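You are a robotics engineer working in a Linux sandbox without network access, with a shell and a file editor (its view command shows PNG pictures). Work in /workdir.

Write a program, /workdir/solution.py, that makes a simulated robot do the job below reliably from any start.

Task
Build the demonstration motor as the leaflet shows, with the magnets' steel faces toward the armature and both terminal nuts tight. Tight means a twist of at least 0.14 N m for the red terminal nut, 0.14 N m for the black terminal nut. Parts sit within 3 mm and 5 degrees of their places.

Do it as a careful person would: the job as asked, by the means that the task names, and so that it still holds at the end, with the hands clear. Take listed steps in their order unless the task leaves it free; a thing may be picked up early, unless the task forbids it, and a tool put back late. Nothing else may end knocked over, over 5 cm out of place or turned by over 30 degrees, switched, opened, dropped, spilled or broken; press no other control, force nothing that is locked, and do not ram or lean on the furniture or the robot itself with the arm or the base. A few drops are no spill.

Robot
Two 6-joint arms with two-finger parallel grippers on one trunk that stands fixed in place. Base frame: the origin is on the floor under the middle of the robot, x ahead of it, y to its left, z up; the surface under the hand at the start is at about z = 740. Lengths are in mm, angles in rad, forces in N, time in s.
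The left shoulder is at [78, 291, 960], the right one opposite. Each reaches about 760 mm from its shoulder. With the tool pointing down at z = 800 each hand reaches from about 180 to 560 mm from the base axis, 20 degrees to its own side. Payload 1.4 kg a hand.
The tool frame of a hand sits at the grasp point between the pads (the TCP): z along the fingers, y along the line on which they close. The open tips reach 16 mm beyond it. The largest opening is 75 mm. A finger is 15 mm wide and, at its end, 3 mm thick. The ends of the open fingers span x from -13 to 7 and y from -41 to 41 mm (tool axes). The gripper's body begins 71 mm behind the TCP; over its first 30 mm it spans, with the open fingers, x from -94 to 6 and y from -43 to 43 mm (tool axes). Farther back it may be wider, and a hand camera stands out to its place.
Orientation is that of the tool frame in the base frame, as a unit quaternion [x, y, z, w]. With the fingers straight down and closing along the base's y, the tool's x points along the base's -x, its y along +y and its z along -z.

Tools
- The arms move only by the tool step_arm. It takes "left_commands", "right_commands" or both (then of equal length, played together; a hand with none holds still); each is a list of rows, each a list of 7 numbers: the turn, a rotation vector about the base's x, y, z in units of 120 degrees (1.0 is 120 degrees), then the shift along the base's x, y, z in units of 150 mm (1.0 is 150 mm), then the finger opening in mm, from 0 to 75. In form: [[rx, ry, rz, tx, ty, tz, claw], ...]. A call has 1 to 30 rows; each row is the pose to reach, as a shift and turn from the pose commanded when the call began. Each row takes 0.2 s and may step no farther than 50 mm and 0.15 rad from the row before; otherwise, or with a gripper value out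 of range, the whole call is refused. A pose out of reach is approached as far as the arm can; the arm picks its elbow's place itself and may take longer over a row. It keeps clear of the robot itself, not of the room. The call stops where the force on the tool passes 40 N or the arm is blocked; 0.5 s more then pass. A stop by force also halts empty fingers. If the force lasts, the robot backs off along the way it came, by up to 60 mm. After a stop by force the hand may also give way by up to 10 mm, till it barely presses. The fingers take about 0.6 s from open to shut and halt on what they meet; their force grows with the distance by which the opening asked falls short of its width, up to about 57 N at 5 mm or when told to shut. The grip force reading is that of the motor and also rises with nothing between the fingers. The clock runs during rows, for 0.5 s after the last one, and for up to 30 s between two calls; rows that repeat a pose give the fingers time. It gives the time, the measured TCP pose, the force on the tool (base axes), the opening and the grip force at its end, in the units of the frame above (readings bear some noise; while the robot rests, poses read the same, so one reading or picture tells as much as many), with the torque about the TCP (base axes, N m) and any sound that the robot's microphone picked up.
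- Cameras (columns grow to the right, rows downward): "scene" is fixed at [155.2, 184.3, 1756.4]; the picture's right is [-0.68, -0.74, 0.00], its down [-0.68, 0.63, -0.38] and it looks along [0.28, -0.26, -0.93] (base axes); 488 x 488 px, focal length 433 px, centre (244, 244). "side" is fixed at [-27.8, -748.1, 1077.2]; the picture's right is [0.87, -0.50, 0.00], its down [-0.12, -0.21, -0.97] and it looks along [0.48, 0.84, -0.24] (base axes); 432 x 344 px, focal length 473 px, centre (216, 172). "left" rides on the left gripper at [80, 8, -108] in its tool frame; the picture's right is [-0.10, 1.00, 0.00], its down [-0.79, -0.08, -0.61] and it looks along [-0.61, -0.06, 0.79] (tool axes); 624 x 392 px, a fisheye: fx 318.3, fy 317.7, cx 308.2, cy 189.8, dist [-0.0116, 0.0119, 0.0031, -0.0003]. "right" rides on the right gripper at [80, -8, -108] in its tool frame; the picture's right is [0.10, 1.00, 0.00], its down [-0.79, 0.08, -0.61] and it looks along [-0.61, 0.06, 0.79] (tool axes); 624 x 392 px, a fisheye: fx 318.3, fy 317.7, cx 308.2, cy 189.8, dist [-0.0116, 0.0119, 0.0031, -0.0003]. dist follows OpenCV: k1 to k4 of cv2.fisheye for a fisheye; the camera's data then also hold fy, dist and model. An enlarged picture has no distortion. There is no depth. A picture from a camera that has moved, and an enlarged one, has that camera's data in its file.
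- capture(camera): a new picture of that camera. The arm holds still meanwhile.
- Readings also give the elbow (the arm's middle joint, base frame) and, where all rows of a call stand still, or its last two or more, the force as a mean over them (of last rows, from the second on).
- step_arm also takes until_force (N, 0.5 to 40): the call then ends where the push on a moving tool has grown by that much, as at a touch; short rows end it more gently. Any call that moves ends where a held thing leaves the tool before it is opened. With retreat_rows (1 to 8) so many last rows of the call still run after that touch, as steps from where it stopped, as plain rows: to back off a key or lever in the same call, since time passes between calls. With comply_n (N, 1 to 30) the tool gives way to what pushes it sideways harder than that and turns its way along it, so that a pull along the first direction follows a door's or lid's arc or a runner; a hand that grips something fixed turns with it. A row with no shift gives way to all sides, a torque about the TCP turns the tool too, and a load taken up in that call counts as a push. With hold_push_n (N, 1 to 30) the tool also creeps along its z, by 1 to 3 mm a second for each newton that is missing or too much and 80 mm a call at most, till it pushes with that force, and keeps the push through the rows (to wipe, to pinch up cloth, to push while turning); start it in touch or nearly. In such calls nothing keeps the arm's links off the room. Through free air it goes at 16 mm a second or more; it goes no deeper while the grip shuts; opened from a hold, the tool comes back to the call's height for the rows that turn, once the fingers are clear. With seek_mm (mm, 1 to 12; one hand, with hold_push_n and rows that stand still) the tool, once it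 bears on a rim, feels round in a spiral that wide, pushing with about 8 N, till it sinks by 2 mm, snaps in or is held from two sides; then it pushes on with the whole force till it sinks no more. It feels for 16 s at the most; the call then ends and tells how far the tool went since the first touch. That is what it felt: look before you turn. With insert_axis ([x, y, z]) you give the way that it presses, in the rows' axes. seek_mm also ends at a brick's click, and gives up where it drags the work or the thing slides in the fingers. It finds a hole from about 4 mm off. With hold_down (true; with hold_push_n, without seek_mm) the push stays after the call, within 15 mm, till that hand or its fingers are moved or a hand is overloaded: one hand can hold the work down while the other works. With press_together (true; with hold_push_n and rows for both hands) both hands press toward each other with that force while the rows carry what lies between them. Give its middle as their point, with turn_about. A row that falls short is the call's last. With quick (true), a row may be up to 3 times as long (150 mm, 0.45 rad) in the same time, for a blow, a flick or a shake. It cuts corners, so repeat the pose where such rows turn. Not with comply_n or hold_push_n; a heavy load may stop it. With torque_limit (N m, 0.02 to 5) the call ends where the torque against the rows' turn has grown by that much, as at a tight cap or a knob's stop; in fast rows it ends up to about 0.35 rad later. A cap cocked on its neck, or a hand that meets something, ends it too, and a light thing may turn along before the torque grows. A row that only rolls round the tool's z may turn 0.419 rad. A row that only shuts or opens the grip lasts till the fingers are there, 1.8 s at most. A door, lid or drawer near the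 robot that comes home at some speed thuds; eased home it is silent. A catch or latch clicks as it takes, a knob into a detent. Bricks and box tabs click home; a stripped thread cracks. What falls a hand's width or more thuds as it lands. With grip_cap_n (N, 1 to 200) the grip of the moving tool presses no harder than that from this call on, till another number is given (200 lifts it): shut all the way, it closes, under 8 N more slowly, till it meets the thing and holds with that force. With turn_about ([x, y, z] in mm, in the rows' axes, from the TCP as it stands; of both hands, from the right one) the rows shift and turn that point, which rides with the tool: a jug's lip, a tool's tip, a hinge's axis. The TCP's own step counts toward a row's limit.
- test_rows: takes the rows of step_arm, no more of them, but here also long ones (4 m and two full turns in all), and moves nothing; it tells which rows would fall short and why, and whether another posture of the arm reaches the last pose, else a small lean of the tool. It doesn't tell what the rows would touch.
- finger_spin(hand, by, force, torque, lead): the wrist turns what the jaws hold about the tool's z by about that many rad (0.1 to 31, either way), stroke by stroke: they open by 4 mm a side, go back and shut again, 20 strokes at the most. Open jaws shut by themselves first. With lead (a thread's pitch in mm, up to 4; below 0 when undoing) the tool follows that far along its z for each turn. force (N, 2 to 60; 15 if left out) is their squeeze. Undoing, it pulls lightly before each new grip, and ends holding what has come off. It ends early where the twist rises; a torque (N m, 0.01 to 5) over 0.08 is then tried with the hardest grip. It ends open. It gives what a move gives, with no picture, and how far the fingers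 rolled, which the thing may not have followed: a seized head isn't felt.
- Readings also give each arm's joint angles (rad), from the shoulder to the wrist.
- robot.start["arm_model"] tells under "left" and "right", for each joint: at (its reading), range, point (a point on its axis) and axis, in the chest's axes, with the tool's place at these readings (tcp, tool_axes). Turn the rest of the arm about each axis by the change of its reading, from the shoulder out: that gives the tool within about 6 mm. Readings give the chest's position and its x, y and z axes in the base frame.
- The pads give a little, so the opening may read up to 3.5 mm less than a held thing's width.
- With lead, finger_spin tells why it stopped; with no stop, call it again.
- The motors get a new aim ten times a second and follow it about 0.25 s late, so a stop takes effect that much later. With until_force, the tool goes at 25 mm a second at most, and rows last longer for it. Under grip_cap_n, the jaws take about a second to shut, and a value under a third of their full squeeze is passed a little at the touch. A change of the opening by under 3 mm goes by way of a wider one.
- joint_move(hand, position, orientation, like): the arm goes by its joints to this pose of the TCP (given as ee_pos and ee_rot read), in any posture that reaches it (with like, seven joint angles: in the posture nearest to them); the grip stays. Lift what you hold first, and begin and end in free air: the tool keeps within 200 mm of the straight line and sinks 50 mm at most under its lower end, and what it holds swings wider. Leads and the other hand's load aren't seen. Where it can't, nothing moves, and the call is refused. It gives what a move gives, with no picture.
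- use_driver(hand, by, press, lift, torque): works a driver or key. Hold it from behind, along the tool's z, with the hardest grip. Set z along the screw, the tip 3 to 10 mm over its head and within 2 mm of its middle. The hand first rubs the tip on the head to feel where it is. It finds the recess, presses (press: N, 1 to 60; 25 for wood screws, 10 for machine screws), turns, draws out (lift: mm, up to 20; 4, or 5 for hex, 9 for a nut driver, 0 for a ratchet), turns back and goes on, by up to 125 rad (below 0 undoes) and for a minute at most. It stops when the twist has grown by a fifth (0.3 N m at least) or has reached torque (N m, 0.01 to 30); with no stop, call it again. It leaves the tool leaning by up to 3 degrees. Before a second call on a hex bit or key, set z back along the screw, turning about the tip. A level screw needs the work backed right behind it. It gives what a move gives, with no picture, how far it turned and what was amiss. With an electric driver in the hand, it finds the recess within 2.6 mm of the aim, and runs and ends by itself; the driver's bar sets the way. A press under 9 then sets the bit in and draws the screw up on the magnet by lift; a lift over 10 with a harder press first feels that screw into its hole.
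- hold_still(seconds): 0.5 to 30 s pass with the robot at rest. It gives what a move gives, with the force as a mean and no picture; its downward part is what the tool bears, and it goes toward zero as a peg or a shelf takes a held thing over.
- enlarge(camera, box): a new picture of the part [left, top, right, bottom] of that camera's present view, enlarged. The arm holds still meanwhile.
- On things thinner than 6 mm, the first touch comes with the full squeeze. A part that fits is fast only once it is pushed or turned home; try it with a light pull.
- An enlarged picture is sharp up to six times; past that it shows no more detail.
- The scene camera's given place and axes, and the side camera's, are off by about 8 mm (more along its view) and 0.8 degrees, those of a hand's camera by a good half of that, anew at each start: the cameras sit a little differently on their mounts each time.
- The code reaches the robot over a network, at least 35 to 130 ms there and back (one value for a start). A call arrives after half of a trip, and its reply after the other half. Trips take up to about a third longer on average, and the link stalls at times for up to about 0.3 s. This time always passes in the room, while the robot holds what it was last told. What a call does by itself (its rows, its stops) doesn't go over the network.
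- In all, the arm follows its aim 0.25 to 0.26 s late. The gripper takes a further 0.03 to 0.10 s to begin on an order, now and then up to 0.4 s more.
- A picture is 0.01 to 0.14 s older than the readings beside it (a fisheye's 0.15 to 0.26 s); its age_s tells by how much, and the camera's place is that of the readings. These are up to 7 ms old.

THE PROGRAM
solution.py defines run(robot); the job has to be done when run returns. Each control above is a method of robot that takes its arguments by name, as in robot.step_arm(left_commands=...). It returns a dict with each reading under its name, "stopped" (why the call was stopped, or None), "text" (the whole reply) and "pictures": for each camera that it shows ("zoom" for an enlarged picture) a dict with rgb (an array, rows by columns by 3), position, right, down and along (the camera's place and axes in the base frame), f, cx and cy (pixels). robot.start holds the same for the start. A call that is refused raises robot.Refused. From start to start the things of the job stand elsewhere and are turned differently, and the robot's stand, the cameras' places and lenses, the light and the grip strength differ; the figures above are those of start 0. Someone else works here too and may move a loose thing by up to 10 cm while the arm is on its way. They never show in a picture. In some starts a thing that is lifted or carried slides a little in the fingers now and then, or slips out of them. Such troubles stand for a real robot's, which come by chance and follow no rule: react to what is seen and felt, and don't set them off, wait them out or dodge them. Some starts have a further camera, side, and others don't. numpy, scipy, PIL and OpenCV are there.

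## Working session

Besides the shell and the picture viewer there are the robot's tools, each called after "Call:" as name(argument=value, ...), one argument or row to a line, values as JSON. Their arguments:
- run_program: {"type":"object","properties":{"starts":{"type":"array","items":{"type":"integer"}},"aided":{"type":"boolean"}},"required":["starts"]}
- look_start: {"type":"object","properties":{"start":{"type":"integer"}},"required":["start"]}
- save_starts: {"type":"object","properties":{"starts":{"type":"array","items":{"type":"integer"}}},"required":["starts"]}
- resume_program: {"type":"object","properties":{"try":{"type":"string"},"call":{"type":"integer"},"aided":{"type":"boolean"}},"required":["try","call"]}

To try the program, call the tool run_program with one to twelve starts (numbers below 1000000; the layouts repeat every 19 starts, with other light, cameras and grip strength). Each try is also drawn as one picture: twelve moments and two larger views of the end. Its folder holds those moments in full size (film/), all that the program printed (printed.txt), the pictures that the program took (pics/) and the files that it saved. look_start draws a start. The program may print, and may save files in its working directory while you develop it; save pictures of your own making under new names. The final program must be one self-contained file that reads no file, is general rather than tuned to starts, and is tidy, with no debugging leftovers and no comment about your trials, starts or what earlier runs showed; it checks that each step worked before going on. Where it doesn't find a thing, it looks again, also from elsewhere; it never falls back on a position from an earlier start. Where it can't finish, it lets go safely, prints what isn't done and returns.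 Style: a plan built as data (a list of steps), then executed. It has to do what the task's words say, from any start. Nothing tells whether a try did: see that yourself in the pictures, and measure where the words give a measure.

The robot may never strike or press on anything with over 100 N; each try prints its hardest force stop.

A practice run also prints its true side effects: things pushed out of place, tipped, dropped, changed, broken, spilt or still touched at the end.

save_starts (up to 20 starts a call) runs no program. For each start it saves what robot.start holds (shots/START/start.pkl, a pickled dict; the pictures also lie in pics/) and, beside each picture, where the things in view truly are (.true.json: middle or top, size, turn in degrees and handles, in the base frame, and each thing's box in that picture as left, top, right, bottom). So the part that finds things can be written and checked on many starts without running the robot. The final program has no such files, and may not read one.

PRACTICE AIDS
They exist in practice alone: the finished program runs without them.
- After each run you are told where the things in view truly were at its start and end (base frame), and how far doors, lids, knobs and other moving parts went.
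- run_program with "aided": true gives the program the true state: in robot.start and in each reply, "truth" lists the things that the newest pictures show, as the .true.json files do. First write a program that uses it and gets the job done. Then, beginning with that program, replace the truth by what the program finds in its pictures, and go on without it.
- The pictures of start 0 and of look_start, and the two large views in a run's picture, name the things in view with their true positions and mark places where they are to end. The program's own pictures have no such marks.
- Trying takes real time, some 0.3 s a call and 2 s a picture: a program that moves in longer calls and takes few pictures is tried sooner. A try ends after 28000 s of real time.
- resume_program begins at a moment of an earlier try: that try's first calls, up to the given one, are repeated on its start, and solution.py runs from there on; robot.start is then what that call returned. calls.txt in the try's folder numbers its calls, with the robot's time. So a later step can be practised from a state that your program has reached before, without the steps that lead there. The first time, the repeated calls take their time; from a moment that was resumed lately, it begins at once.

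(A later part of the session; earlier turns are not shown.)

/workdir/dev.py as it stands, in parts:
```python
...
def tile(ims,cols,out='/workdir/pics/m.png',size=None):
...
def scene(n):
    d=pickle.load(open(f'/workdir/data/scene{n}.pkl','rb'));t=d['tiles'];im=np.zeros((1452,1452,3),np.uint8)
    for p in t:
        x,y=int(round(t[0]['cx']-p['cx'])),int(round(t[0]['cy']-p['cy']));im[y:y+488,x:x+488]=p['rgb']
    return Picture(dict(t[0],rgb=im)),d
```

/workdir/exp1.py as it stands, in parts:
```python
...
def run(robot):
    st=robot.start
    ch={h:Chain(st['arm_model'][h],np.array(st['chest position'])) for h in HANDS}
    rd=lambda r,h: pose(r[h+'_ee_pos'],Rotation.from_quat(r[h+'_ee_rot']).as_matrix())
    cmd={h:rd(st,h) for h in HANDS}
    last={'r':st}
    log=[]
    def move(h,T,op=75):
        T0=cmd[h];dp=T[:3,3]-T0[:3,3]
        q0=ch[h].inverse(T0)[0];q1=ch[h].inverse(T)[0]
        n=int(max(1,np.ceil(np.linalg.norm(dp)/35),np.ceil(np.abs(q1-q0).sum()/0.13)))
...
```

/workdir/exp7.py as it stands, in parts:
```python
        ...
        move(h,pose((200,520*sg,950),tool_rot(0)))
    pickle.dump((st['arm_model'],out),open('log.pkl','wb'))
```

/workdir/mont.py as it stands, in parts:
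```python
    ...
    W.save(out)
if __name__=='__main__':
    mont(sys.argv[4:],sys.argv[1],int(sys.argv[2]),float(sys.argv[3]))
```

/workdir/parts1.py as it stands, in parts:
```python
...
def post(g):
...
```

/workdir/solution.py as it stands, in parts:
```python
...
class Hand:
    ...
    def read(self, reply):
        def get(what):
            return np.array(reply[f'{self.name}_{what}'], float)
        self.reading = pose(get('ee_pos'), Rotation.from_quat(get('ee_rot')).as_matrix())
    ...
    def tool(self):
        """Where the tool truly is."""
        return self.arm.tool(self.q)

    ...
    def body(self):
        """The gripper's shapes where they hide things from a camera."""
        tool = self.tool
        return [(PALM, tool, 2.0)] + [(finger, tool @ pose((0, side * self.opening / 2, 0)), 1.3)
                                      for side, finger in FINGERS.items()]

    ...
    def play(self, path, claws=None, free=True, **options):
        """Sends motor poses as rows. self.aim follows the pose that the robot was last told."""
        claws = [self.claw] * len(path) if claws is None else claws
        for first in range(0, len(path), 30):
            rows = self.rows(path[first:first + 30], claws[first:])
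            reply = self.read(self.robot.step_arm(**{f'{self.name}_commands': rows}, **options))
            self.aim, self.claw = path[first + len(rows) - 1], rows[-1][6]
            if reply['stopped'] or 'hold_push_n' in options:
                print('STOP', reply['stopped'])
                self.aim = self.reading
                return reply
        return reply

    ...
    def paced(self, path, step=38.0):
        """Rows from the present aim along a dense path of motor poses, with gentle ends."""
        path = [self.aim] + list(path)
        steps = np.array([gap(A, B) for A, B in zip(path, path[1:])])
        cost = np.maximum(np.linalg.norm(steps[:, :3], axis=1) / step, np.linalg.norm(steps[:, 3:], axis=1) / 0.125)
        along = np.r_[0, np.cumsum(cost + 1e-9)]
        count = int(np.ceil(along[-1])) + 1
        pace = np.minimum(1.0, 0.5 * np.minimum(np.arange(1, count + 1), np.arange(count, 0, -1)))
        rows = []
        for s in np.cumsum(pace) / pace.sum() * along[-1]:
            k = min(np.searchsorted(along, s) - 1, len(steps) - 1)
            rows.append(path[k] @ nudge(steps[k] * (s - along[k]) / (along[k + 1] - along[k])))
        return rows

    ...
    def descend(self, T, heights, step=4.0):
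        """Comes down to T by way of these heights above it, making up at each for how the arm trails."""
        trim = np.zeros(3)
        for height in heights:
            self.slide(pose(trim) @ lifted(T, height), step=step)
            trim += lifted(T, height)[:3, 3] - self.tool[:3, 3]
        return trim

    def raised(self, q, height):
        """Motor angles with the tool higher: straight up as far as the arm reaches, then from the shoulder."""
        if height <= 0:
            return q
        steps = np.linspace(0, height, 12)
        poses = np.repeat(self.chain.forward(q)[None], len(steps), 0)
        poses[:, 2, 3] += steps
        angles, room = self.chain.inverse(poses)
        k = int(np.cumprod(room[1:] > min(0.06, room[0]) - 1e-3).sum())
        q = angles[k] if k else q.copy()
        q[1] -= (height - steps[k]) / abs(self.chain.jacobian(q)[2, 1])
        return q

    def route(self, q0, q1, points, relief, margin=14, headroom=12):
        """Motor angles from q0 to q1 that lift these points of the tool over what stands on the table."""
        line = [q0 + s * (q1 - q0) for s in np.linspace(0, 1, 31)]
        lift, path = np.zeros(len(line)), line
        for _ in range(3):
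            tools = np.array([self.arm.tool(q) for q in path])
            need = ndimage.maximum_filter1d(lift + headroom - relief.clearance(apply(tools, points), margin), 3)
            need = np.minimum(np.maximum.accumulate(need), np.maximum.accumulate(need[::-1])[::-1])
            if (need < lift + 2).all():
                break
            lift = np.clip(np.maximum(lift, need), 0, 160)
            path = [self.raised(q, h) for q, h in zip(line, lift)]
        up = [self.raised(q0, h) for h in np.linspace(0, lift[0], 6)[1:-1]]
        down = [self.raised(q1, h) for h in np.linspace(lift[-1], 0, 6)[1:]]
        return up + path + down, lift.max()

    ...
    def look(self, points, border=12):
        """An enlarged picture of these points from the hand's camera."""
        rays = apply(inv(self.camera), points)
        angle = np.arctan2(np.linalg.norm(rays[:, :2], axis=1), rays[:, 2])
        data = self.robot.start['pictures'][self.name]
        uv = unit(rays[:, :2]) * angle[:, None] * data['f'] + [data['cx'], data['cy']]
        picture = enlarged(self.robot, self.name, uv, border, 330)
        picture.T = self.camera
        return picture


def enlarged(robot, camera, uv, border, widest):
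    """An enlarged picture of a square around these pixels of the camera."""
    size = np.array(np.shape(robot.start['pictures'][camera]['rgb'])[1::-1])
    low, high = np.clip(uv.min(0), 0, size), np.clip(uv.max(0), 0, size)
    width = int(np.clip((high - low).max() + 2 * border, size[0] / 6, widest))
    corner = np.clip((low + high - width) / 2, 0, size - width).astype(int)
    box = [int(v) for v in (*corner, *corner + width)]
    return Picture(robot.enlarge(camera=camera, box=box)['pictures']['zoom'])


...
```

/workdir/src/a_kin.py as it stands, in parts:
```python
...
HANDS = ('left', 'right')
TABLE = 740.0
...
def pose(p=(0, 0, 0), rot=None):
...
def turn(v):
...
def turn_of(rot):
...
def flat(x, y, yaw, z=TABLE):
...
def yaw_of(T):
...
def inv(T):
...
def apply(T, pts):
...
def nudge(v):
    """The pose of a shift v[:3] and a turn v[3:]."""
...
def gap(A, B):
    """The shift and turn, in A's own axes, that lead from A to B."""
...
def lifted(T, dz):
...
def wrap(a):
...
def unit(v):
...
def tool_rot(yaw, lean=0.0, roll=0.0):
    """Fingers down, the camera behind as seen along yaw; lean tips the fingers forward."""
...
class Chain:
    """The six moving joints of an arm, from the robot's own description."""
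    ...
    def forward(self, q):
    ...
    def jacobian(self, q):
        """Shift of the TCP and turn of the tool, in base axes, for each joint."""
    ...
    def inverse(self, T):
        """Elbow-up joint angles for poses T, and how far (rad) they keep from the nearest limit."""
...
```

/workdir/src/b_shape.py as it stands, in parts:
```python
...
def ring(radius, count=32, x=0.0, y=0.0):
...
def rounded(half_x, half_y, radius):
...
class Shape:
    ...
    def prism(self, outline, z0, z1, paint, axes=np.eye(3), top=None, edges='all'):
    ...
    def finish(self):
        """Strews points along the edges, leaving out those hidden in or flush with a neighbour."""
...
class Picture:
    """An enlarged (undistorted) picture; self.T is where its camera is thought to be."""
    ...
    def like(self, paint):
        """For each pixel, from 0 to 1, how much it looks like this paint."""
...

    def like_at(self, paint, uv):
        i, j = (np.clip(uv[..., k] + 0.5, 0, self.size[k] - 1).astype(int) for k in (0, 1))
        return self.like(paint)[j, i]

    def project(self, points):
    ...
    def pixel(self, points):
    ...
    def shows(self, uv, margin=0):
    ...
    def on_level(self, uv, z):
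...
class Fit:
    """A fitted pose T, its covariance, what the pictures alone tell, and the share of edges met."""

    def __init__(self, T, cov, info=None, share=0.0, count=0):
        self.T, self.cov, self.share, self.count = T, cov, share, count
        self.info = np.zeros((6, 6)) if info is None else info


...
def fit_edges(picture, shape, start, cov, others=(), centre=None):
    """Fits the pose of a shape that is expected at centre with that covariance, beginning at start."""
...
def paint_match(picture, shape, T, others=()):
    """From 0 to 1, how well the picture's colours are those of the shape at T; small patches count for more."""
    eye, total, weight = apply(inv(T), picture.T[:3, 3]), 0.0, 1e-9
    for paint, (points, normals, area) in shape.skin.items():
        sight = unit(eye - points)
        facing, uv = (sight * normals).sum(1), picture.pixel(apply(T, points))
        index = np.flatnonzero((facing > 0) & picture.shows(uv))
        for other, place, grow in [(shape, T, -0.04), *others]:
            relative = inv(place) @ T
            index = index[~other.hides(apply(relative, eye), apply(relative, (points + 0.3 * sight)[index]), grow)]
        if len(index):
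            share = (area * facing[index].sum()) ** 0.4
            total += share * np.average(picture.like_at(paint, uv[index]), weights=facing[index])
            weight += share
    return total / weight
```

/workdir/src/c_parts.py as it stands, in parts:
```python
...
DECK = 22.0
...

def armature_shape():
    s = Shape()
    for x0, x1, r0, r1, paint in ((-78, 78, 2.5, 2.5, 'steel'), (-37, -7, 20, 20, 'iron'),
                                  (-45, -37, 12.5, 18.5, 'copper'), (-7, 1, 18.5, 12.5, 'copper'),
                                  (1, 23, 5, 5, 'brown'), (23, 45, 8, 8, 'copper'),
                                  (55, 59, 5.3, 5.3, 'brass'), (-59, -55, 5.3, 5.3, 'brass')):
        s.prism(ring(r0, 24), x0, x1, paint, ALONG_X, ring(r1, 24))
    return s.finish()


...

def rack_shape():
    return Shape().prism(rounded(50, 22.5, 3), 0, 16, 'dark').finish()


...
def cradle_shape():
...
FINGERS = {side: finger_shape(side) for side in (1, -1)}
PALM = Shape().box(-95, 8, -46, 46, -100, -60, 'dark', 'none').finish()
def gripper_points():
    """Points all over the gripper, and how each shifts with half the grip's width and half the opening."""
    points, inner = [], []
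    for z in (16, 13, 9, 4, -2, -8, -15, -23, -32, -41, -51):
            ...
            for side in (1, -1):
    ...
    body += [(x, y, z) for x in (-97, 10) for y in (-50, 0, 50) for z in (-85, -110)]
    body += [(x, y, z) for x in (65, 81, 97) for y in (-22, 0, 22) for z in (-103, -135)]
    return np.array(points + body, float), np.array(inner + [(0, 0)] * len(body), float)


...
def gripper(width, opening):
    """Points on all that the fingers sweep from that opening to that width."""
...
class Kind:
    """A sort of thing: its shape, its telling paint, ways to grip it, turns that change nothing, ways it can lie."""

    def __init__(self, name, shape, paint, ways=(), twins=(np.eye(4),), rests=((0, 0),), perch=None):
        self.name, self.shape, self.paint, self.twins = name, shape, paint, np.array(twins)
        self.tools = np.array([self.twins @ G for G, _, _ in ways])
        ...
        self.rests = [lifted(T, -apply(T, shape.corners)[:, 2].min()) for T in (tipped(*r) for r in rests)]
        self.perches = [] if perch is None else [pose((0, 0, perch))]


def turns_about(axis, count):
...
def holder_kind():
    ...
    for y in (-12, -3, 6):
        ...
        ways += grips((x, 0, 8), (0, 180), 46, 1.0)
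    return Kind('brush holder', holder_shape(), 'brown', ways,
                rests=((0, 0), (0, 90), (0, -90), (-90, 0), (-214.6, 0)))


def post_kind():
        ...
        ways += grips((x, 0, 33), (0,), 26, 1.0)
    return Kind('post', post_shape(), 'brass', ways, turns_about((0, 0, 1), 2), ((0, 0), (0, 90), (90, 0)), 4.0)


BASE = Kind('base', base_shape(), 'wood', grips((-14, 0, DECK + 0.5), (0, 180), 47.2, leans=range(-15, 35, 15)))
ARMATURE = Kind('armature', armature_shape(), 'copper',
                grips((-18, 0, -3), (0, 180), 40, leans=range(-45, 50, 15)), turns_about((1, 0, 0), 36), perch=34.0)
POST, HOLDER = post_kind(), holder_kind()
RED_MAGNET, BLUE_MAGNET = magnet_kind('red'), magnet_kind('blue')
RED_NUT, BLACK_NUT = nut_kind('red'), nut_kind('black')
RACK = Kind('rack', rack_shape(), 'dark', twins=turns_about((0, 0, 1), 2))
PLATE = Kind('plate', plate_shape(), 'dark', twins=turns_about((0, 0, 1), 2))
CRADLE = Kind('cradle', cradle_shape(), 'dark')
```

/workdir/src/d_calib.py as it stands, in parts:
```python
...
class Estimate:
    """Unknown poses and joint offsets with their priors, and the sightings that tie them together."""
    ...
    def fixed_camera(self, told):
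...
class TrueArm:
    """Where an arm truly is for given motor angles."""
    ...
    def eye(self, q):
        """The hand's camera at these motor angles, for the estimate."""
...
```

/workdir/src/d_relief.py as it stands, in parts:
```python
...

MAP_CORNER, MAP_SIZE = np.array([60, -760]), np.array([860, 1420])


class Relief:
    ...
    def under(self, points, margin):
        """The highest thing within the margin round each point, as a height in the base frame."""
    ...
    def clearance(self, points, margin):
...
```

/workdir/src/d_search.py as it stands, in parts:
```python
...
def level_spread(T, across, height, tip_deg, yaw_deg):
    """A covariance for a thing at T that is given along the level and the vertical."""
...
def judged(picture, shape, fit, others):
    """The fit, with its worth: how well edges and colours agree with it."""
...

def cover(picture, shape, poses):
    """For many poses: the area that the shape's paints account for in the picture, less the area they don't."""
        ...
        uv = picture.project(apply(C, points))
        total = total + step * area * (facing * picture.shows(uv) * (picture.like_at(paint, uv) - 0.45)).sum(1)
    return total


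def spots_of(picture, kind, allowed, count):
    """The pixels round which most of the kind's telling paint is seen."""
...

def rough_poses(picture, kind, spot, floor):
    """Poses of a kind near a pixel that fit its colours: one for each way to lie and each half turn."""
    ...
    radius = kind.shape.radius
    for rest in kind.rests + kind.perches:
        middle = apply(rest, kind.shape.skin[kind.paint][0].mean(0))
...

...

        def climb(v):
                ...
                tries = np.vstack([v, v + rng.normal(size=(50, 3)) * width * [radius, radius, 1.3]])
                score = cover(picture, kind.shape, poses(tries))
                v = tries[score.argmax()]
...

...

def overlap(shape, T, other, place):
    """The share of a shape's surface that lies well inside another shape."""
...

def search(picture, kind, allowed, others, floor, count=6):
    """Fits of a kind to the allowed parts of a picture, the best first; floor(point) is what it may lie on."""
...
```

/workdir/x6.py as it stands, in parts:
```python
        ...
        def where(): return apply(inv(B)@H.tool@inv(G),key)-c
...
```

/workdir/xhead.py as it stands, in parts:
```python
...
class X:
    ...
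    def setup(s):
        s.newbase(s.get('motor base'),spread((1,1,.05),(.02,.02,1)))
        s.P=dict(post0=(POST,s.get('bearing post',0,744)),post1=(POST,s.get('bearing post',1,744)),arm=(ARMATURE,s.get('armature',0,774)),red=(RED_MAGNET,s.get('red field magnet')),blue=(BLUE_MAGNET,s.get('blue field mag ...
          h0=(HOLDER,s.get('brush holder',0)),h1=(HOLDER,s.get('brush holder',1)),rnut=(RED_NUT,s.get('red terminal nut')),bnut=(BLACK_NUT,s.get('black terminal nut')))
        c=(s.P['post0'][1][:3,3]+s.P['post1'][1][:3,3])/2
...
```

```bash
cd /workdir; python3 - <<'E'
s=open('src/c_parts.py').read()
s=s.replace('''        self.perches = [] if perch is None else [pose((0, 0, perch))]
''','''        self.fixture, self.perch = (None, []) if perch is None else (perch[0], [pose((0, 0, perch[1]))])
''')
s=s.replace("((0, 0), (0, 90), (90, 0)), 4.0)","((0, 0), (0, 90), (90, 0)),\n                (rack_shape(), 4.0))")
s=s.replace("turns_about((1, 0, 0), 36), perch=34.0)","turns_about((1, 0, 0), 36),\n                perch=(cradle_shape(), 34.0))")
s=s.replace("RACK = Kind('rack', rack_shape(), 'dark', twins=turns_about((0, 0, 1), 2))\n","").replace("\nCRADLE = Kind('cradle', cradle_shape(), 'dark')","")
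s=s.replace('''def rack_shape():
    return Shape().prism(rounded(50, 22.5, 3), 0, 16, 'dark').finish()''','''def rack_shape():
    """The piece of the rack round one post."""
    return Shape().box(-30, 30, -22.5, 22.5, 0, 16, 'dark').finish()''')
s=s.replace("""    body += [(x, y, z) for x in (65, 81, 97) for y in (-22, 0, 22) for z in (-103, -135)]
""","""    body += [(x, y, z) for x in (65, 81, 97) for y in (-22, 0, 22) for z in (-103, -135)]
    body += [(x, y, z) for x, y in ring(40, 8, -44) for z in (-140, -175, -210)]
""")
s=s.replace("""    def __init__(self, name, shape, paint, ways=(), twins=(np.eye(4),), rests=((0, 0),), perch=None):
""","""    def __init__(self, name, shape, paint, ways=(), twins=(np.eye(4),), rests=((0, 0),), perch=None):
""")
open('src/c_parts.py','w').write(s)

s=open('src/d_search.py').read()
s=s.replace("def cover(picture, shape, poses):","def cover(picture, allowed, shape, poses):")
s=s.replace("""        total = total + step * area * (facing * picture.shows(uv) * (picture.like_at(paint, uv) - 0.45)).sum(1)""",
"""        gain = np.where(picture.at(allowed, uv), picture.at(picture.like(paint), uv) - 0.45, -0.25)
        total = total + step * area * (facing * picture.shows(uv) * gain).sum(1)""")
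s=s.replace("def rough_poses(picture, kind, spot, floor):","def rough_poses(picture, allowed, kind, spot, floor):")
s=s.replace("cover(picture, kind.shape,","cover(picture, allowed, kind.shape,")
s=s.replace("kind.rests + kind.perches","kind.rests + kind.perch")
s=s[:s.index("def search(")]+'''def fixture_under(kind, T):
    return kind.fixture, flat(T[0, 3], T[1, 3], yaw_of(T))


def is_perched(kind, T):
    return any(T[2, 2] > 0.98 and abs(T[2, 3] - TABLE - P[2, 3]) < 1.9 for P in kind.perch)


def search(picture, allowed, kind, others, floor, count=4):
    """Fits of a kind to the allowed parts of a picture, the best first; floor(point) is what it may lie on."""
    fits = []
    for spot in spots_of(picture, kind, allowed, count):
        rough = rough_poses(picture, allowed, kind, spot, floor(picture.on_level(spot, TABLE + DECK)[0]))
        if kind.fixture:
            rough = [(score, T) for score, T in rough if T[2, 2] < 0.98 or is_perched(kind, T) == (
                paint_match(picture, *fixture_under(kind, T), [(kind.shape, T, 1.0)]) > 0.35)]
        for score, T in sorted(rough, key=lambda item: -item[0])[:5]:
            if score > 0.45 * max(0.0, *(score for score, _ in rough)):
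                hiding = others + ([(*fixture_under(kind, T), 0.0)] if is_perched(kind, T) else [])
                cov = level_spread(T, 1.2 + 0.025 * kind.shape.radius, 0.4, 0.3, 4.0)
                fits.append(judged(picture, kind.shape, fit_edges(picture, kind.shape, T, cov, hiding), hiding))
    return sorted(fits, key=lambda fit: -fit.worth)


def filled(picture, outlines, grow=0):
    """A mask of the picture that holds the convex hull of each set of points."""
    mask = np.zeros(picture.rgb.shape[:2], np.uint8)
    for points in outlines:
        ahead = apply(inv(picture.T), points)
        if (ahead[:, 2] > 5).any():
            uv = np.clip(picture.project(ahead[ahead[:, 2] > 5]), -9000, 9000)
            cv2.fillConvexPoly(mask, cv2.convexHull(np.rint(uv).astype(np.int32)), 1)
    return cv2.dilate(mask, np.ones((2 * grow + 1, 2 * grow + 1), np.uint8)) > 0


def explained(picture, shape, T):
    """The pixels that a shape at T accounts for by their place and colour."""
    grow = int(2.5 * picture.f / np.linalg.norm(picture.T[:3, 3] - T[:3, 3])) + 1
    mask = False
    for paint in shape.skin:
        outlines = [solid[2] for solid in shape.solids if solid[3] == paint]
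        outlines += [points for points, _, own in shape.marks if own == paint]
        mask = mask | (filled(picture, [apply(T, P) for P in outlines], grow) & (picture.like(paint) > 0.1))
    return mask


def hull_of(mask, speck):
    """The convex hull of a mask, without its specks."""
    solid = cv2.morphologyEx(mask.astype(np.uint8), cv2.MORPH_OPEN, np.ones((speck, speck), np.uint8))
    hull = np.zeros_like(solid)
    if solid.any():
        cv2.fillConvexPoly(hull, cv2.convexHull(cv2.findNonZero(solid)), 1)
    return hull > 0


def table_map(picture, hidden):
    """From a picture of the whole table: the pixels where parts may be, and the heights of what bounds it."""
    speck = max(3, int(10 * picture.f / (picture.T[2, 3] - TABLE)))
    top = hull_of(picture.like('table') > 0.6, speck)
    inner = cv2.erode(top.astype(np.uint8), np.ones((2 * speck + 1, 2 * speck + 1), np.uint8)) > 0
    leaflet = hull_of((picture.like('paper') > 0.5) & inner & ~hidden, 2 * speck)
    cells = np.moveaxis(np.mgrid[:MAP_SIZE[0], :MAP_SIZE[1]], 0, -1) + MAP_CORNER
    x, y = cells[..., 0], cells[..., 1]
    uv = picture.pixel(np.dstack([x, y, np.full(x.shape, TABLE)]))
    on_top, on_leaflet = (picture.at(mask, uv) & picture.shows(uv) for mask in (top, leaflet))
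    on_leaflet = np.maximum.accumulate(on_leaflet, 0)
    foot = ndimage.minimum_filter1d(np.where(on_leaflet, x, 9999).min(0), 81)
    ground = np.where(on_leaflet, np.clip(8 + 1.6 * (x - foot), 0, 255), 0)
    ground[x < STAND_FRONT] = STAND_HEIGHT
    ground[(y < y[on_top].min(initial=-500)) | (y > y[on_top].max(initial=500))] = 255
    return top & ~leaflet & ~hidden, ground.astype(np.uint8)
'''
open('src/d_search.py','w').write(s)

s=open('src/d_relief.py').read()
s=s.replace("np.array([860, 1420])\n","np.array([860, 1420])\nSTAND_FRONT, STAND_HEIGHT = 140, 150\n")
open('src/d_relief.py','w').write(s)

s=open('src/b_shape.py').read()
s=s.replace('''    def like_at(self, paint, uv):
        i, j = (np.clip(uv[..., k] + 0.5, 0, self.size[k] - 1).astype(int) for k in (0, 1))
        return self.like(paint)[j, i]
''','''    def at(self, image, uv):
        i, j = (np.clip(uv[..., k] + 0.5, 0, self.size[k] - 1).astype(int) for k in (0, 1))
        return image[j, i]
''')
s=s.replace("picture.like_at(paint, uv[index])","picture.at(picture.like(paint), uv[index])")
s=s.replace("self.T, self.cov, self.share, self.count = T, cov, share, count","self.T, self.cov, self.share, self.count, self.worth = T, cov, share, count, 0.0")
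open('src/b_shape.py','w').write(s)
E
cat > src/e_hand.py <<'E'


# ----------------------------------------------------------------------------
# One arm with its gripper and camera
# ----------------------------------------------------------------------------

class Trouble(Exception):
    """Something did not go as planned, and the step has to look again."""


class Hand:
    def __init__(self, robot, name, estimate):
        self.robot, self.name = robot, name
        self.side = 1 if name == 'left' else -1
        self.chain = Chain(robot.start['arm_model'][name], np.array(robot.start['chest position']))
        self.read(robot.start)
        self.aim, self.claw, self.parked = self.reading, 75.0, False
        mount = inv(self.reading) @ Picture(robot.start['pictures'][name]).told
        self.arm = TrueArm(estimate, self.chain, mount)

    def read(self, reply):
        def get(what):
            return np.array(reply[f'{self.name}_{what}'], float)
        self.reading = pose(get('ee_pos'), Rotation.from_quat(get('ee_rot')).as_matrix())
        self.q = self.chain.inverse(self.reading)[0]
        self.opening, self.moment = float(get('opening')), get('moment')
        return reply

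    @property
    def tool(self):
        """Where the tool truly is."""
        return self.arm.tool(self.q)

    @property
    def camera(self):
        return self.tool @ self.arm.est.value[self.arm.mount]

    def body(self):
        """The gripper's shapes where they hide things from a camera."""
        tool = self.tool
        return [(PALM, tool, 2.0)] + [(finger, tool @ pose((0, side * self.opening / 2, 0)), 1.3)
                                      for side, finger in FINGERS.items()]

    def outlines(self):
        """Sets of points whose hulls hold the gripper and the links."""
        chain, frames = self.chain, self.chain.frames(self.q)
        joints = [apply(frames[j], chain.points[j]) for j in range(1, 5)]
        ball = 60.0 * np.vstack([np.eye(3), -np.eye(3), unit(np.mgrid[-1:2:2, -1:2:2, -1:2:2].reshape(3, -1).T)])
        links = [np.vstack([a + ball, b + ball]) for a, b in zip(joints, joints[1:])]
        return links + [(apply(self.tool, gripper(0, 75))[:, None] + 0.3 * ball).reshape(-1, 3)]

    def rows(self, path, claws):
        rows = [[float(v) for v in (*turn_of(P[:3, :3] @ self.aim[:3, :3].T) / np.radians(120),
                                    *(P[:3, 3] - self.aim[:3, 3]) / 150, min(claw, 75))] for P, claw in zip(path, claws)]
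        return {f'{self.name}_commands': rows}

    def play(self, path, claws=None, **options):
        """Sends motor poses as rows, and tells whether they ran to their end without meeting a torque limit.

        self.aim follows the pose that the robot was last told."""
        steps, last = [], self.aim
        for P, claw in zip(path, [self.claw] * len(path) if claws is None else claws):
            step = gap(last, P)
            count = int(max(np.linalg.norm(step[:3]) / 48, np.linalg.norm(step[3:]) / 0.147)) + 1
            steps += [(last @ nudge(step * (k + 1) / count), claw) for k in range(count)]
            last = P
        self.parked = False
        for first in range(0, len(steps), 30):
            reply = self.read(self.robot.step_arm(**self.rows(*zip(*steps[first:first + 30])), **options))
            self.aim, self.claw = steps[first:first + 30][-1]
            if reply['stopped']:
                self.aim = self.reading
                if 'torque grew' in reply['stopped']:
                    return False
                raise Trouble(reply['stopped'])
        return True

    def motor(self, T):
        return self.chain.forward(self.arm.angles(T))

    def follow(self, path, **options):
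        """Goes through these true poses, one to a row."""
        return self.play([self.motor(T) for T in path], **options)

    def paced(self, path, step=38.0):
        """Rows from the present aim along a dense path of motor poses, with gentle ends."""
        path = [self.aim] + list(path)
        steps = np.array([gap(A, B) for A, B in zip(path, path[1:])])
        cost = np.maximum(np.linalg.norm(steps[:, :3], axis=1) / step, np.linalg.norm(steps[:, 3:], axis=1) / 0.125)
        along = np.r_[0, np.cumsum(cost + 1e-9)]
        count = int(np.ceil(along[-1])) + 1
        pace = np.minimum(1.0, 0.5 * np.minimum(np.arange(1, count + 1), np.arange(count, 0, -1)))
        rows = []
        for s in np.cumsum(pace) / pace.sum() * along[-1]:
            k = min(np.searchsorted(along, s) - 1, len(steps) - 1)
            rows.append(path[k] @ nudge(steps[k] * (s - along[k]) / (along[k + 1] - along[k])))
        return rows

    def slide(self, *path, step=25.0):
        """Goes straight from one true pose to the next."""
        rows = self.paced([self.motor(T) for T in path], step)
        self.play(rows + rows[-1:])

    def descend(self, T, heights, step=4.0):
        """Comes down to T by way of these heights above it, making up at each for how the arm trails."""
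        trim = np.zeros(3)
        for height in heights:
            self.slide(pose(trim) @ lifted(T, height), step=step)
            trim += np.clip(lifted(T, height)[:3, 3] - self.tool[:3, 3], -8, 8)

    def raised(self, q, height):
        """Motor angles with the tool higher: straight up as far as the arm reaches, then from the shoulder."""
        if height <= 0:
            return q
        steps = np.linspace(0, height, 12)
        poses = np.repeat(self.chain.forward(q)[None], len(steps), 0)
        poses[:, 2, 3] += steps
        angles, room = self.chain.inverse(poses)
        k = int(np.cumprod(room[1:] > min(0.06, room[0]) - 1e-3).sum())
        q = angles[k] if k else q.copy()
        q[1] -= (height - steps[k]) / abs(self.chain.jacobian(q)[2, 1])
        return q

    def rise(self, height, step=12.0):
        q = self.chain.inverse(self.aim)[0]
        self.play(self.paced([self.chain.forward(self.raised(q, h)) for h in np.linspace(0, height, 6)[1:]], step))

    def route(self, q0, q1, points, relief, margin=14, headroom=12):
        """Motor angles from q0 to q1 that lift these points of the tool over what stands on the table."""
        line = [q0 + s * (q1 - q0) for s in np.linspace(0, 1, 31)]
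        lift, path = np.zeros(len(line)), line
        for _ in range(3):
            tools = np.array([self.arm.tool(q) for q in path])
            need = ndimage.maximum_filter1d(lift + headroom - relief.clearance(apply(tools, points), margin), 3)
            need = np.minimum(np.maximum.accumulate(need), np.maximum.accumulate(need[::-1])[::-1])
            if (need < lift + 2).all():
                break
            lift = np.clip(np.maximum(lift, need), 0, 160)
            path = [self.raised(q, h) for q, h in zip(line, lift)]
        up = [self.raised(q0, h) for h in np.linspace(0, lift[0], 6)[1:-1]]
        down = [self.raised(q1, h) for h in np.linspace(lift[-1], 0, 6)[1:]]
        return up + path + down

    def reaches(self, path):
        some = [path[int(k)] for k in np.linspace(0, len(path) - 1, min(len(path), 30))]
        return 'every row is in reach' in self.robot.test_rows(**self.rows(some, [self.claw] * len(some)))['text']

    def travel(self, T, relief, claw=None, load=np.zeros((0, 3)), then=()):
        """Goes by the joints to the true pose T, over whatever is in the way, if it can go on to the poses then."""
        claw = self.claw if claw is None else claw
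        points = np.vstack([gripper(0, min(75, max(claw, self.opening))), load])
        path = self.route(self.chain.inverse(self.aim)[0], self.arm.angles(T), points, relief)
        rows = self.paced([self.chain.forward(q) for q in path])
        if not self.reaches(rows + [self.motor(P) for P in then]):
            raise Trouble(f'the {self.name} arm does not reach there')
        rows += rows[-1:] * 2
        self.play(rows, [self.claw if k < 3 < len(rows) - 4 else claw for k in range(len(rows))])
        if np.linalg.norm(gap(self.aim, self.reading)[:3]) > 14:
            self.aim = self.reading
            raise Trouble(f'the {self.name} arm fell short')

    def park(self, relief, **options):
        """Tucks the hand in beside its shoulder, out of the way of the other arm and of the scene camera."""
        if not self.parked:
            self.travel(pose(self.chain.foot + [126, self.side * 32, -25], tool_rot(self.side * 1.55)), relief, **options)
            self.parked = True

    def grip(self, claw, **options):
        self.play([self.aim] * 3, [claw] * 3, **options)

    def look(self, points, border=12):
        """An enlarged picture of these points from the hand's camera."""
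        rays = apply(inv(self.camera), points)
        angle = np.arctan2(np.linalg.norm(rays[:, :2], axis=1), rays[:, 2])
        data = self.robot.start['pictures'][self.name]
        uv = unit(rays[:, :2]) * angle[:, None] * data['f'] + [data['cx'], data['cy']]
        picture = enlarged(self.robot, self.name, uv, border, 330)
        picture.T = self.camera
        return picture


def enlarged(robot, camera, uv, border, widest):
    """An enlarged picture of a square around these pixels of the camera."""
    size = np.array(np.shape(robot.start['pictures'][camera]['rgb'])[1::-1])
    low, high = np.clip(uv.min(0), 0, size), np.clip(uv.max(0), 0, size)
    width = int(np.clip((high - low).max() + 2 * border, size[0] / 6, widest))
    corner = np.clip((low + high - width) / 2, 0, size - width).astype(int)
    box = [int(v) for v in (*corner, *corner + width)]
    return Picture(robot.enlarge(camera=camera, box=box)['pictures']['zoom'])


def mosaic(robot, count=3):
    """The scene camera's whole view, put together from enlarged pieces of equal exposure."""
    rows, columns = np.shape(robot.start['pictures']['scene']['rgb'])[:2]
    du, dv = (columns - 2) // count, (rows - 2) // count
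    boxes = [[i * du, j * dv, (i + 1) * du + 2, (j + 1) * dv + 2] for j in range(count) for i in range(count)]
    pieces = [robot.enlarge(camera='scene', box=box)['pictures']['zoom'] for box in boxes]
    corners = np.rint([(pieces[0]['cy'] - p['cy'], pieces[0]['cx'] - p['cx']) for p in pieces]).astype(int)
    whole = np.zeros((*(corners[-1] + np.shape(pieces[-1]['rgb'])[:2]), 3), np.float32)
    for piece, (j, i) in zip(pieces, corners):
        rgb = np.asarray(piece['rgb'], np.float32) + 0.01
        patch = whole[j:j + rgb.shape[0], i:i + rgb.shape[1]]
        shared = patch > 0
        patch[:] = rgb * (patch[shared].sum() / rgb[shared].sum() if shared.any() else 1.0)
    return Picture(dict(pieces[0], rgb=whole))
E
cat > src/g_bench.py <<'E'


# ----------------------------------------------------------------------------
# What is where on the table
# ----------------------------------------------------------------------------

SURE = 0.42
KIT = {ARMATURE: 1, POST: 2, RED_MAGNET: 1, BLUE_MAGNET: 1, HOLDER: 2, RED_NUT: 1, BLACK_NUT: 1}


class Thing:
    def __init__(self, kind, T):
        self.kind, self.T = kind, T


class Bench:
    """The base's pose, the loose parts, the seated parts (in the base's frame) and the fixtures."""

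    def __init__(self, robot):
        self.robot, self.estimate = robot, Estimate()
        self.hands = [Hand(robot, name, self.estimate) for name in HANDS]
        self.scene = self.estimate.fixed_camera(Picture(robot.start['pictures']['scene']).told)
        self.ground = np.full(MAP_SIZE, 80, np.uint8)
        self.base, self.loose, self.seated, self.fixtures = None, [], {}, []

    def mounted(self, base):
        return [(BASE.shape, base)] + [(seat.kind.shape, base @ T) for seat, T in self.seated.items()]

    def items(self, but=None):
        loose = [(thing.kind.shape, thing.T) for thing in self.loose if thing is not but]
        return self.fixtures + loose + ([] if self.base is None or but is BASE else self.mounted(self.base))

    def relief(self, but=None):
        return Relief(self.items(but), self.ground)

    def around(self, T, but=None):
        """The shapes near a pose, which may hide it from a camera."""
        return [(shape, P, 0.0 if shape is BASE.shape else 0.8) for shape, P in self.items(but)
                if np.linalg.norm((P - T)[:2, 3]) < shape.radius + 130]

    def floor(self, point):
        if self.base is not None and (np.abs(apply(inv(self.base), point)[:2]) < (95, 70)).all():
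            return TABLE + DECK
        return TABLE

    # The whole table, from the scene camera or from a raised hand

    def overview(self, picture):
        """Maps the table's bounds from a scene picture, and gives the pixels where parts may be."""
        picture.T = self.scene(self.estimate)[0]
        arms = filled(picture, [points for hand in self.hands for points in hand.outlines()])
        allowed, self.ground = table_map(picture, arms)
        return allowed

    def open_table(self, picture, hand):
        """The pixels of a hand's picture where parts may be."""
        uv = np.moveaxis(np.mgrid[:picture.size[0], :picture.size[1]], 0, -1).reshape(-1, 2)
        free = Relief([], self.ground).under(picture.on_level(uv, TABLE + 10), 1) < TABLE + 85
        fingers = filled(picture, [apply(T, solid[2]) for shape, T, _ in hand.body() for solid in shape.solids], 5)
        return free.reshape(picture.size).T & ~fingers

    def find_base(self, picture, allowed):
        for fit in search(picture, allowed, BASE, [], lambda point: TABLE, 2)[:3]:
            parts = [(shape, T, 1.0) for shape, T in self.mounted(fit.T)[1:]]
            cov = level_spread(fit.T, 2.0, 0.4, 0.3, 2.0)
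            fit = judged(picture, BASE.shape, fit_edges(picture, BASE.shape, fit.T, cov, parts), parts)
            if fit.worth > SURE:
                self.base = levelled(fit.T)
                return fit
        return None

    def find_parts(self, picture, allowed, kinds, hiding=()):
        """Adds the parts that the picture shows and that are not yet accounted for."""
        for shape, T in self.items():
            allowed = allowed & ~explained(picture, shape, T)
        for kind in kinds:
            others = list(hiding) + [(shape, T, 0.0) for shape, T in self.items()]
            for fit in search(picture, allowed, kind, others, self.floor, 3 + KIT.get(kind, 0)):
                if fit.worth < SURE or not self.missing(kind):
                    break
                if any(overlap(kind.shape, fit.T, shape, T) > 0.3 for shape, T in self.items()
                       if shape is not kind.fixture):
                    continue
                found = [(kind.shape, fit.T)]
                if kind is PLATE:
                    self.fixtures += found
                else:
                    self.loose.append(Thing(kind, fit.T))
                if is_perched(kind, fit.T):
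                    found.append(fixture_under(kind, fit.T))
                    self.fixtures = [(shape, T) for shape, T in self.fixtures
                                     if np.linalg.norm((T - fit.T)[:2, 3]) > 20] + found[1:]
                for shape, T in found:
                    allowed = allowed & ~explained(picture, shape, T)

    def missing(self, kind):
        known = [shape for shape, _ in self.items()].count(kind.shape)
        return max(0, KIT.get(kind, 1) - known)

    def survey(self, held=None):
        """Finds everything anew in the scene camera's picture."""
        picture = mosaic(self.robot)
        allowed = self.overview(picture)
        self.loose = []
        if not self.find_base(picture, allowed):
            self.base = None
        kinds = [kind for kind in (PLATE, *KIT) if self.missing(kind) > (kind is held)]
        self.find_parts(picture, allowed, kinds)

    # Single things, close up

    def sight_base(self, hand, picture, hiding=(), doubt=1.0):
        """The base's pose as this hand sees it, or None; the bench's own idea of it follows."""
        rng, best = np.random.default_rng(0), None
        cov = level_spread(self.base, 2.5 * doubt, 1.5, 0.5, 1.2 * doubt)
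        start, others = self.base, hand.body() + list(hiding) + self.around(self.base, BASE)
        for _ in range(8):
            for width in (cov, 0.3 * cov):
                parts = others + [(shape, T, 1.2) for shape, T in self.mounted(start)[1:]]
                fit = fit_edges(picture, BASE.shape, start, width, parts)
                start = fit.T
            if best is None or judged(picture, BASE.shape, fit, parts).worth > best.worth:
                best = judged(picture, BASE.shape, fit, parts)
            if best.worth > 0.55:
                break
            start = self.base @ nudge(np.linalg.cholesky(cov) @ rng.normal(size=6) * [2.5, 2.5, 1, 1, 1, 2.5])
        if best.worth < 0.36:
            return None
        self.base = levelled(best.T)
        return best.T

    def sight_part(self, hand, thing):
        """A loose part's pose as this hand sees it from close by, or None."""
        kind, shape = thing.kind, thing.kind.shape
        picture = hand.look(apply(thing.T, shape.corners), 34)
        others = hand.body() + self.around(thing.T, thing)
        middle = apply(thing.T, shape.middle)
        starts = [thing.T]
        if kind in (RED_MAGNET, BLUE_MAGNET):
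            starts.append(thing.T @ pose(rot=turn((0, 0, np.pi))))
        fits = [fit_edges(picture, shape, T, level_spread(T, 3.5, 1.6, 0.6, 3.0), others) for T in starts]
        best = max((judged(picture, shape, fit, others) for fit in fits), key=lambda fit: fit.worth)
        if best.worth < 0.6:
            near = filled(picture, [middle + np.c_[ring(shape.radius + 25, 12), np.zeros(12)],
                                    apply(thing.T, shape.corners)], 20) & self.open_table(picture, hand)
            for other, T, _ in self.around(thing.T, thing):
                near &= ~explained(picture, other, T)
            for fit in search(picture, near, kind, others, self.floor, 2)[:2]:
                fit = fit_edges(picture, shape, fit.T, level_spread(fit.T, 2.0, 1.6, 0.6, 2.0), others)
                if judged(picture, shape, fit, others).worth > best.worth + 0.08:
                    best = fit
        return best.T if best.worth > 0.36 else None


def levelled(T):
    return flat(T[0, 3], T[1, 3], yaw_of(T))
E
cat > t2.py <<'E'
exec(open('/workdir/dev.py').read())
S,cams=pickle.load(open('/workdir/data/colours.pkl','rb'))
K={'motor base':BASE,'armature':ARMATURE,'bearing post':POST,'red field magnet':RED_MAGNET,'blue field magnet':BLUE_MAGNET,'brush holder':HOLDER,'red terminal nut':RED_NUT,'black terminal nut':BLACK_NUT}
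class Fake:
    def __init__(s,d): s.start=d['start'];s.t=list(d['tiles'])
    def enlarge(s,**k): return dict(pictures=dict(zoom=s.t.pop(0)))
def bench(n,true_cam=True):
    d=pickle.load(open(f'/workdir/data/scene{n}.pkl','rb'));b=Bench(Fake(d))
    for H in b.hands: H.q=H.arm.angles(pose(H.chain.foot+[126,H.side*32,-25],tool_rot(H.side*1.55)))
    if true_cam: b.estimate.value[-1]=cams[n]
    return b,d
if __name__=='__main__':
  _s=search;LOG=[]
  def search(p,a,k,*r):
    global PIC;PIC=p;f=_s(p,a,k,*r);LOG.append((k,f));return f
  ims=[]
  for n in map(int,sys.argv[1:]):
    b,d=bench(n);t0=time.time();LOG.clear();b.survey();out=[]
    for k,fits in LOG:
        tr=[t for t in d['truth'] if K.get(t['name']) is k];good=[];bad=0
        for f in fits:
            c=apply(f.T,k.shape.middle);ok=False
            for i,t in enumerate(tr):
                e=np.degrees(wrap(yaw_of(f.T)-np.radians(t['yaw'])))
                if np.linalg.norm(c-t['centre'])<(8 if k is BASE else 3.5) and (f.T[2,2]>.9)!=(t['centre'][2]==750) and ('nut' in k.name or abs(e)<10 or (k is POST and abs(e)>170)):
                    ok=True
                    if i not in [g[0] for g in good]: good.append((i,f.worth))
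            if not ok: bad=max(bad,f.worth)
        out.append(k.name[:5]+k.name[-1]+' '+','.join(f'{w*100:.0f}' for _,w in good)+f'/{bad*100:.0f}'+('!!' if k is not PLATE and (len(good)<len(tr) or min(w for _,w in good)<max(bad,SURE)) else ''))
    print(n,' | '.join(out),len(b.loose),len(b.fixtures),round(time.time()-t0))
    ims.append(cv2.resize(b.relief().height[::-1,::-1],None,fx=.28,fy=.28,interpolation=cv2.INTER_AREA)[...,None].repeat(3,2).astype(float).__pow__(.5).__mul__(16).clip(0,255).astype(np.uint8))
  tile(ims[:12],3)
E
python3 t2.py $(seq 20 38)
```

```text
20 basee 90/21 | platee /86 | armate 69/12 | postt 80,80/31 | red mt /56!! | blue t 78/35 | brushr 86,70/43 | red nt 84/52 | blackt 86/51 9 4 7
21 basee 91/37 | platee /84 | armate 70/11 | postt 91,91/30 | red mt /50!! | blue t /42!! | brushr 87,78/39 | red nt 81/46 | blackt /17!! 8 4 7
22 basee 87/11 | platee /79 | armate 75/13 | postt 92,90/44 | red mt 83/41 | blue t 78/35 | brushr 81,81/34 | red nt 46/42 | blackt /24!! 8 4 7
23 basee 87/36 | platee /86 | armate 60/14 | postt 79,77/35 | red mt /49!! | blue t /56!! | brushr 85,81/46 | red nt /47!! | blackt /11!! 8 4 7
24 basee 83/36 | platee /89 | armate 57/12 | postt 79,78/28 | red mt 75/25 | blue t 76/35 | brushr 81,75/34 | red nt 89/45 | blackt /8!! 8 4 7
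25 basee 77/34 | platee /81 | armate 69/23 | postt 87,74/41 | red mt 70/46 | blue t 73/27 | brushr 85,83/40 | red nt /56!! | blackt 89/51 9 4 7
26 basee 86/38 | platee /82 | armate 62/26 | postt 73,69/40 | red mt 58/42 | blue t 80/39 | brushr 88,85/40 | red nt 80/50 | blackt 92/54 9 4 7
27 basee 85/38 | platee /84 | armate 73/12 | postt 88,68/41 | red mt 75/43 | blue t /33!! | brushr 85,80/60 | red nt 83/47 | blackt 93/61 8 4 7
28 basee 84/37 | platee /77 | armate 63/17 | postt 67,65/30 | red mt 75/40 | blue t 81/55 | brushr 72,72/42 | red nt 83/53 | blackt 91/59 9 4 8
29 basee 83/34 | platee /85 | armate 60/14 | postt 75,75/40 | red mt /52!! | blue t 79/39 | brushr 87,85/60 | red nt /19!! | blackt 85/48 8 4 7
30 basee 86/37 | platee /83 | armate 65/13 | postt 85,74/47 | red mt 73/33 | blue t /63!! | brushr 82,79/36 | red nt 83/48 | blackt 93/65 9 4 7
31 basee 86/38 | platee /17 | armate 69/13 | postt 76,68/39 | red mt /33!! | blue t 81/40 | brushr 88/38!! | red nt 84/52 | blackt /10!! 6 3 7
32 basee 83/36 | platee /82 | armate 70/16 | postt 80,79/40 | red mt 84/34 | blue t 74/38 | brushr 87,81/41 | red nt 86/46 | blackt 90/53 9 4 8
33 basee 81/37 | platee /87 | armate 59/11 | postt 79,76/27 | red mt /28!! | blue t 78/29 | brushr 80,72/44 | red nt 87/42 | blackt 84/44 8 4 8
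34 basee 81/35 | platee /88 | armate 59/14 | postt 77,71/30 | red mt /31!! | blue t 86/27 | brushr 86,74/33 | red nt 81/43 | blackt /11!! 7 4 7
35 basee 72/30 | platee /84 | armate 57/19 | postt 75,75/29 | red mt /50!! | blue t /23!! | brushr 81,79/34 | red nt 82/48 | blackt 77/46 8 4 7
36 basee 84/21 | platee /81 | armate 62/11 | postt 77,74/31 | red mt 78/30 | blue t 86/28 | brushr 81,78/36 | red nt 83/46 | blackt /11!! 8 4 7
37 basee 83/33 | platee /86 | armate 66/16 | postt 76,75/27 | red mt /56!! | blue t /30!! | brushr 74,70/58 | red nt 82/57 | blackt 81/49 8 4 6
38 basee 86/37 | platee /81 | armate 66/19 | postt 81,75/42 | red mt /36!! | blue t 66/33 | brushr 83,71/34 | red nt 85/57 | blackt 84/46 8 4 6
```

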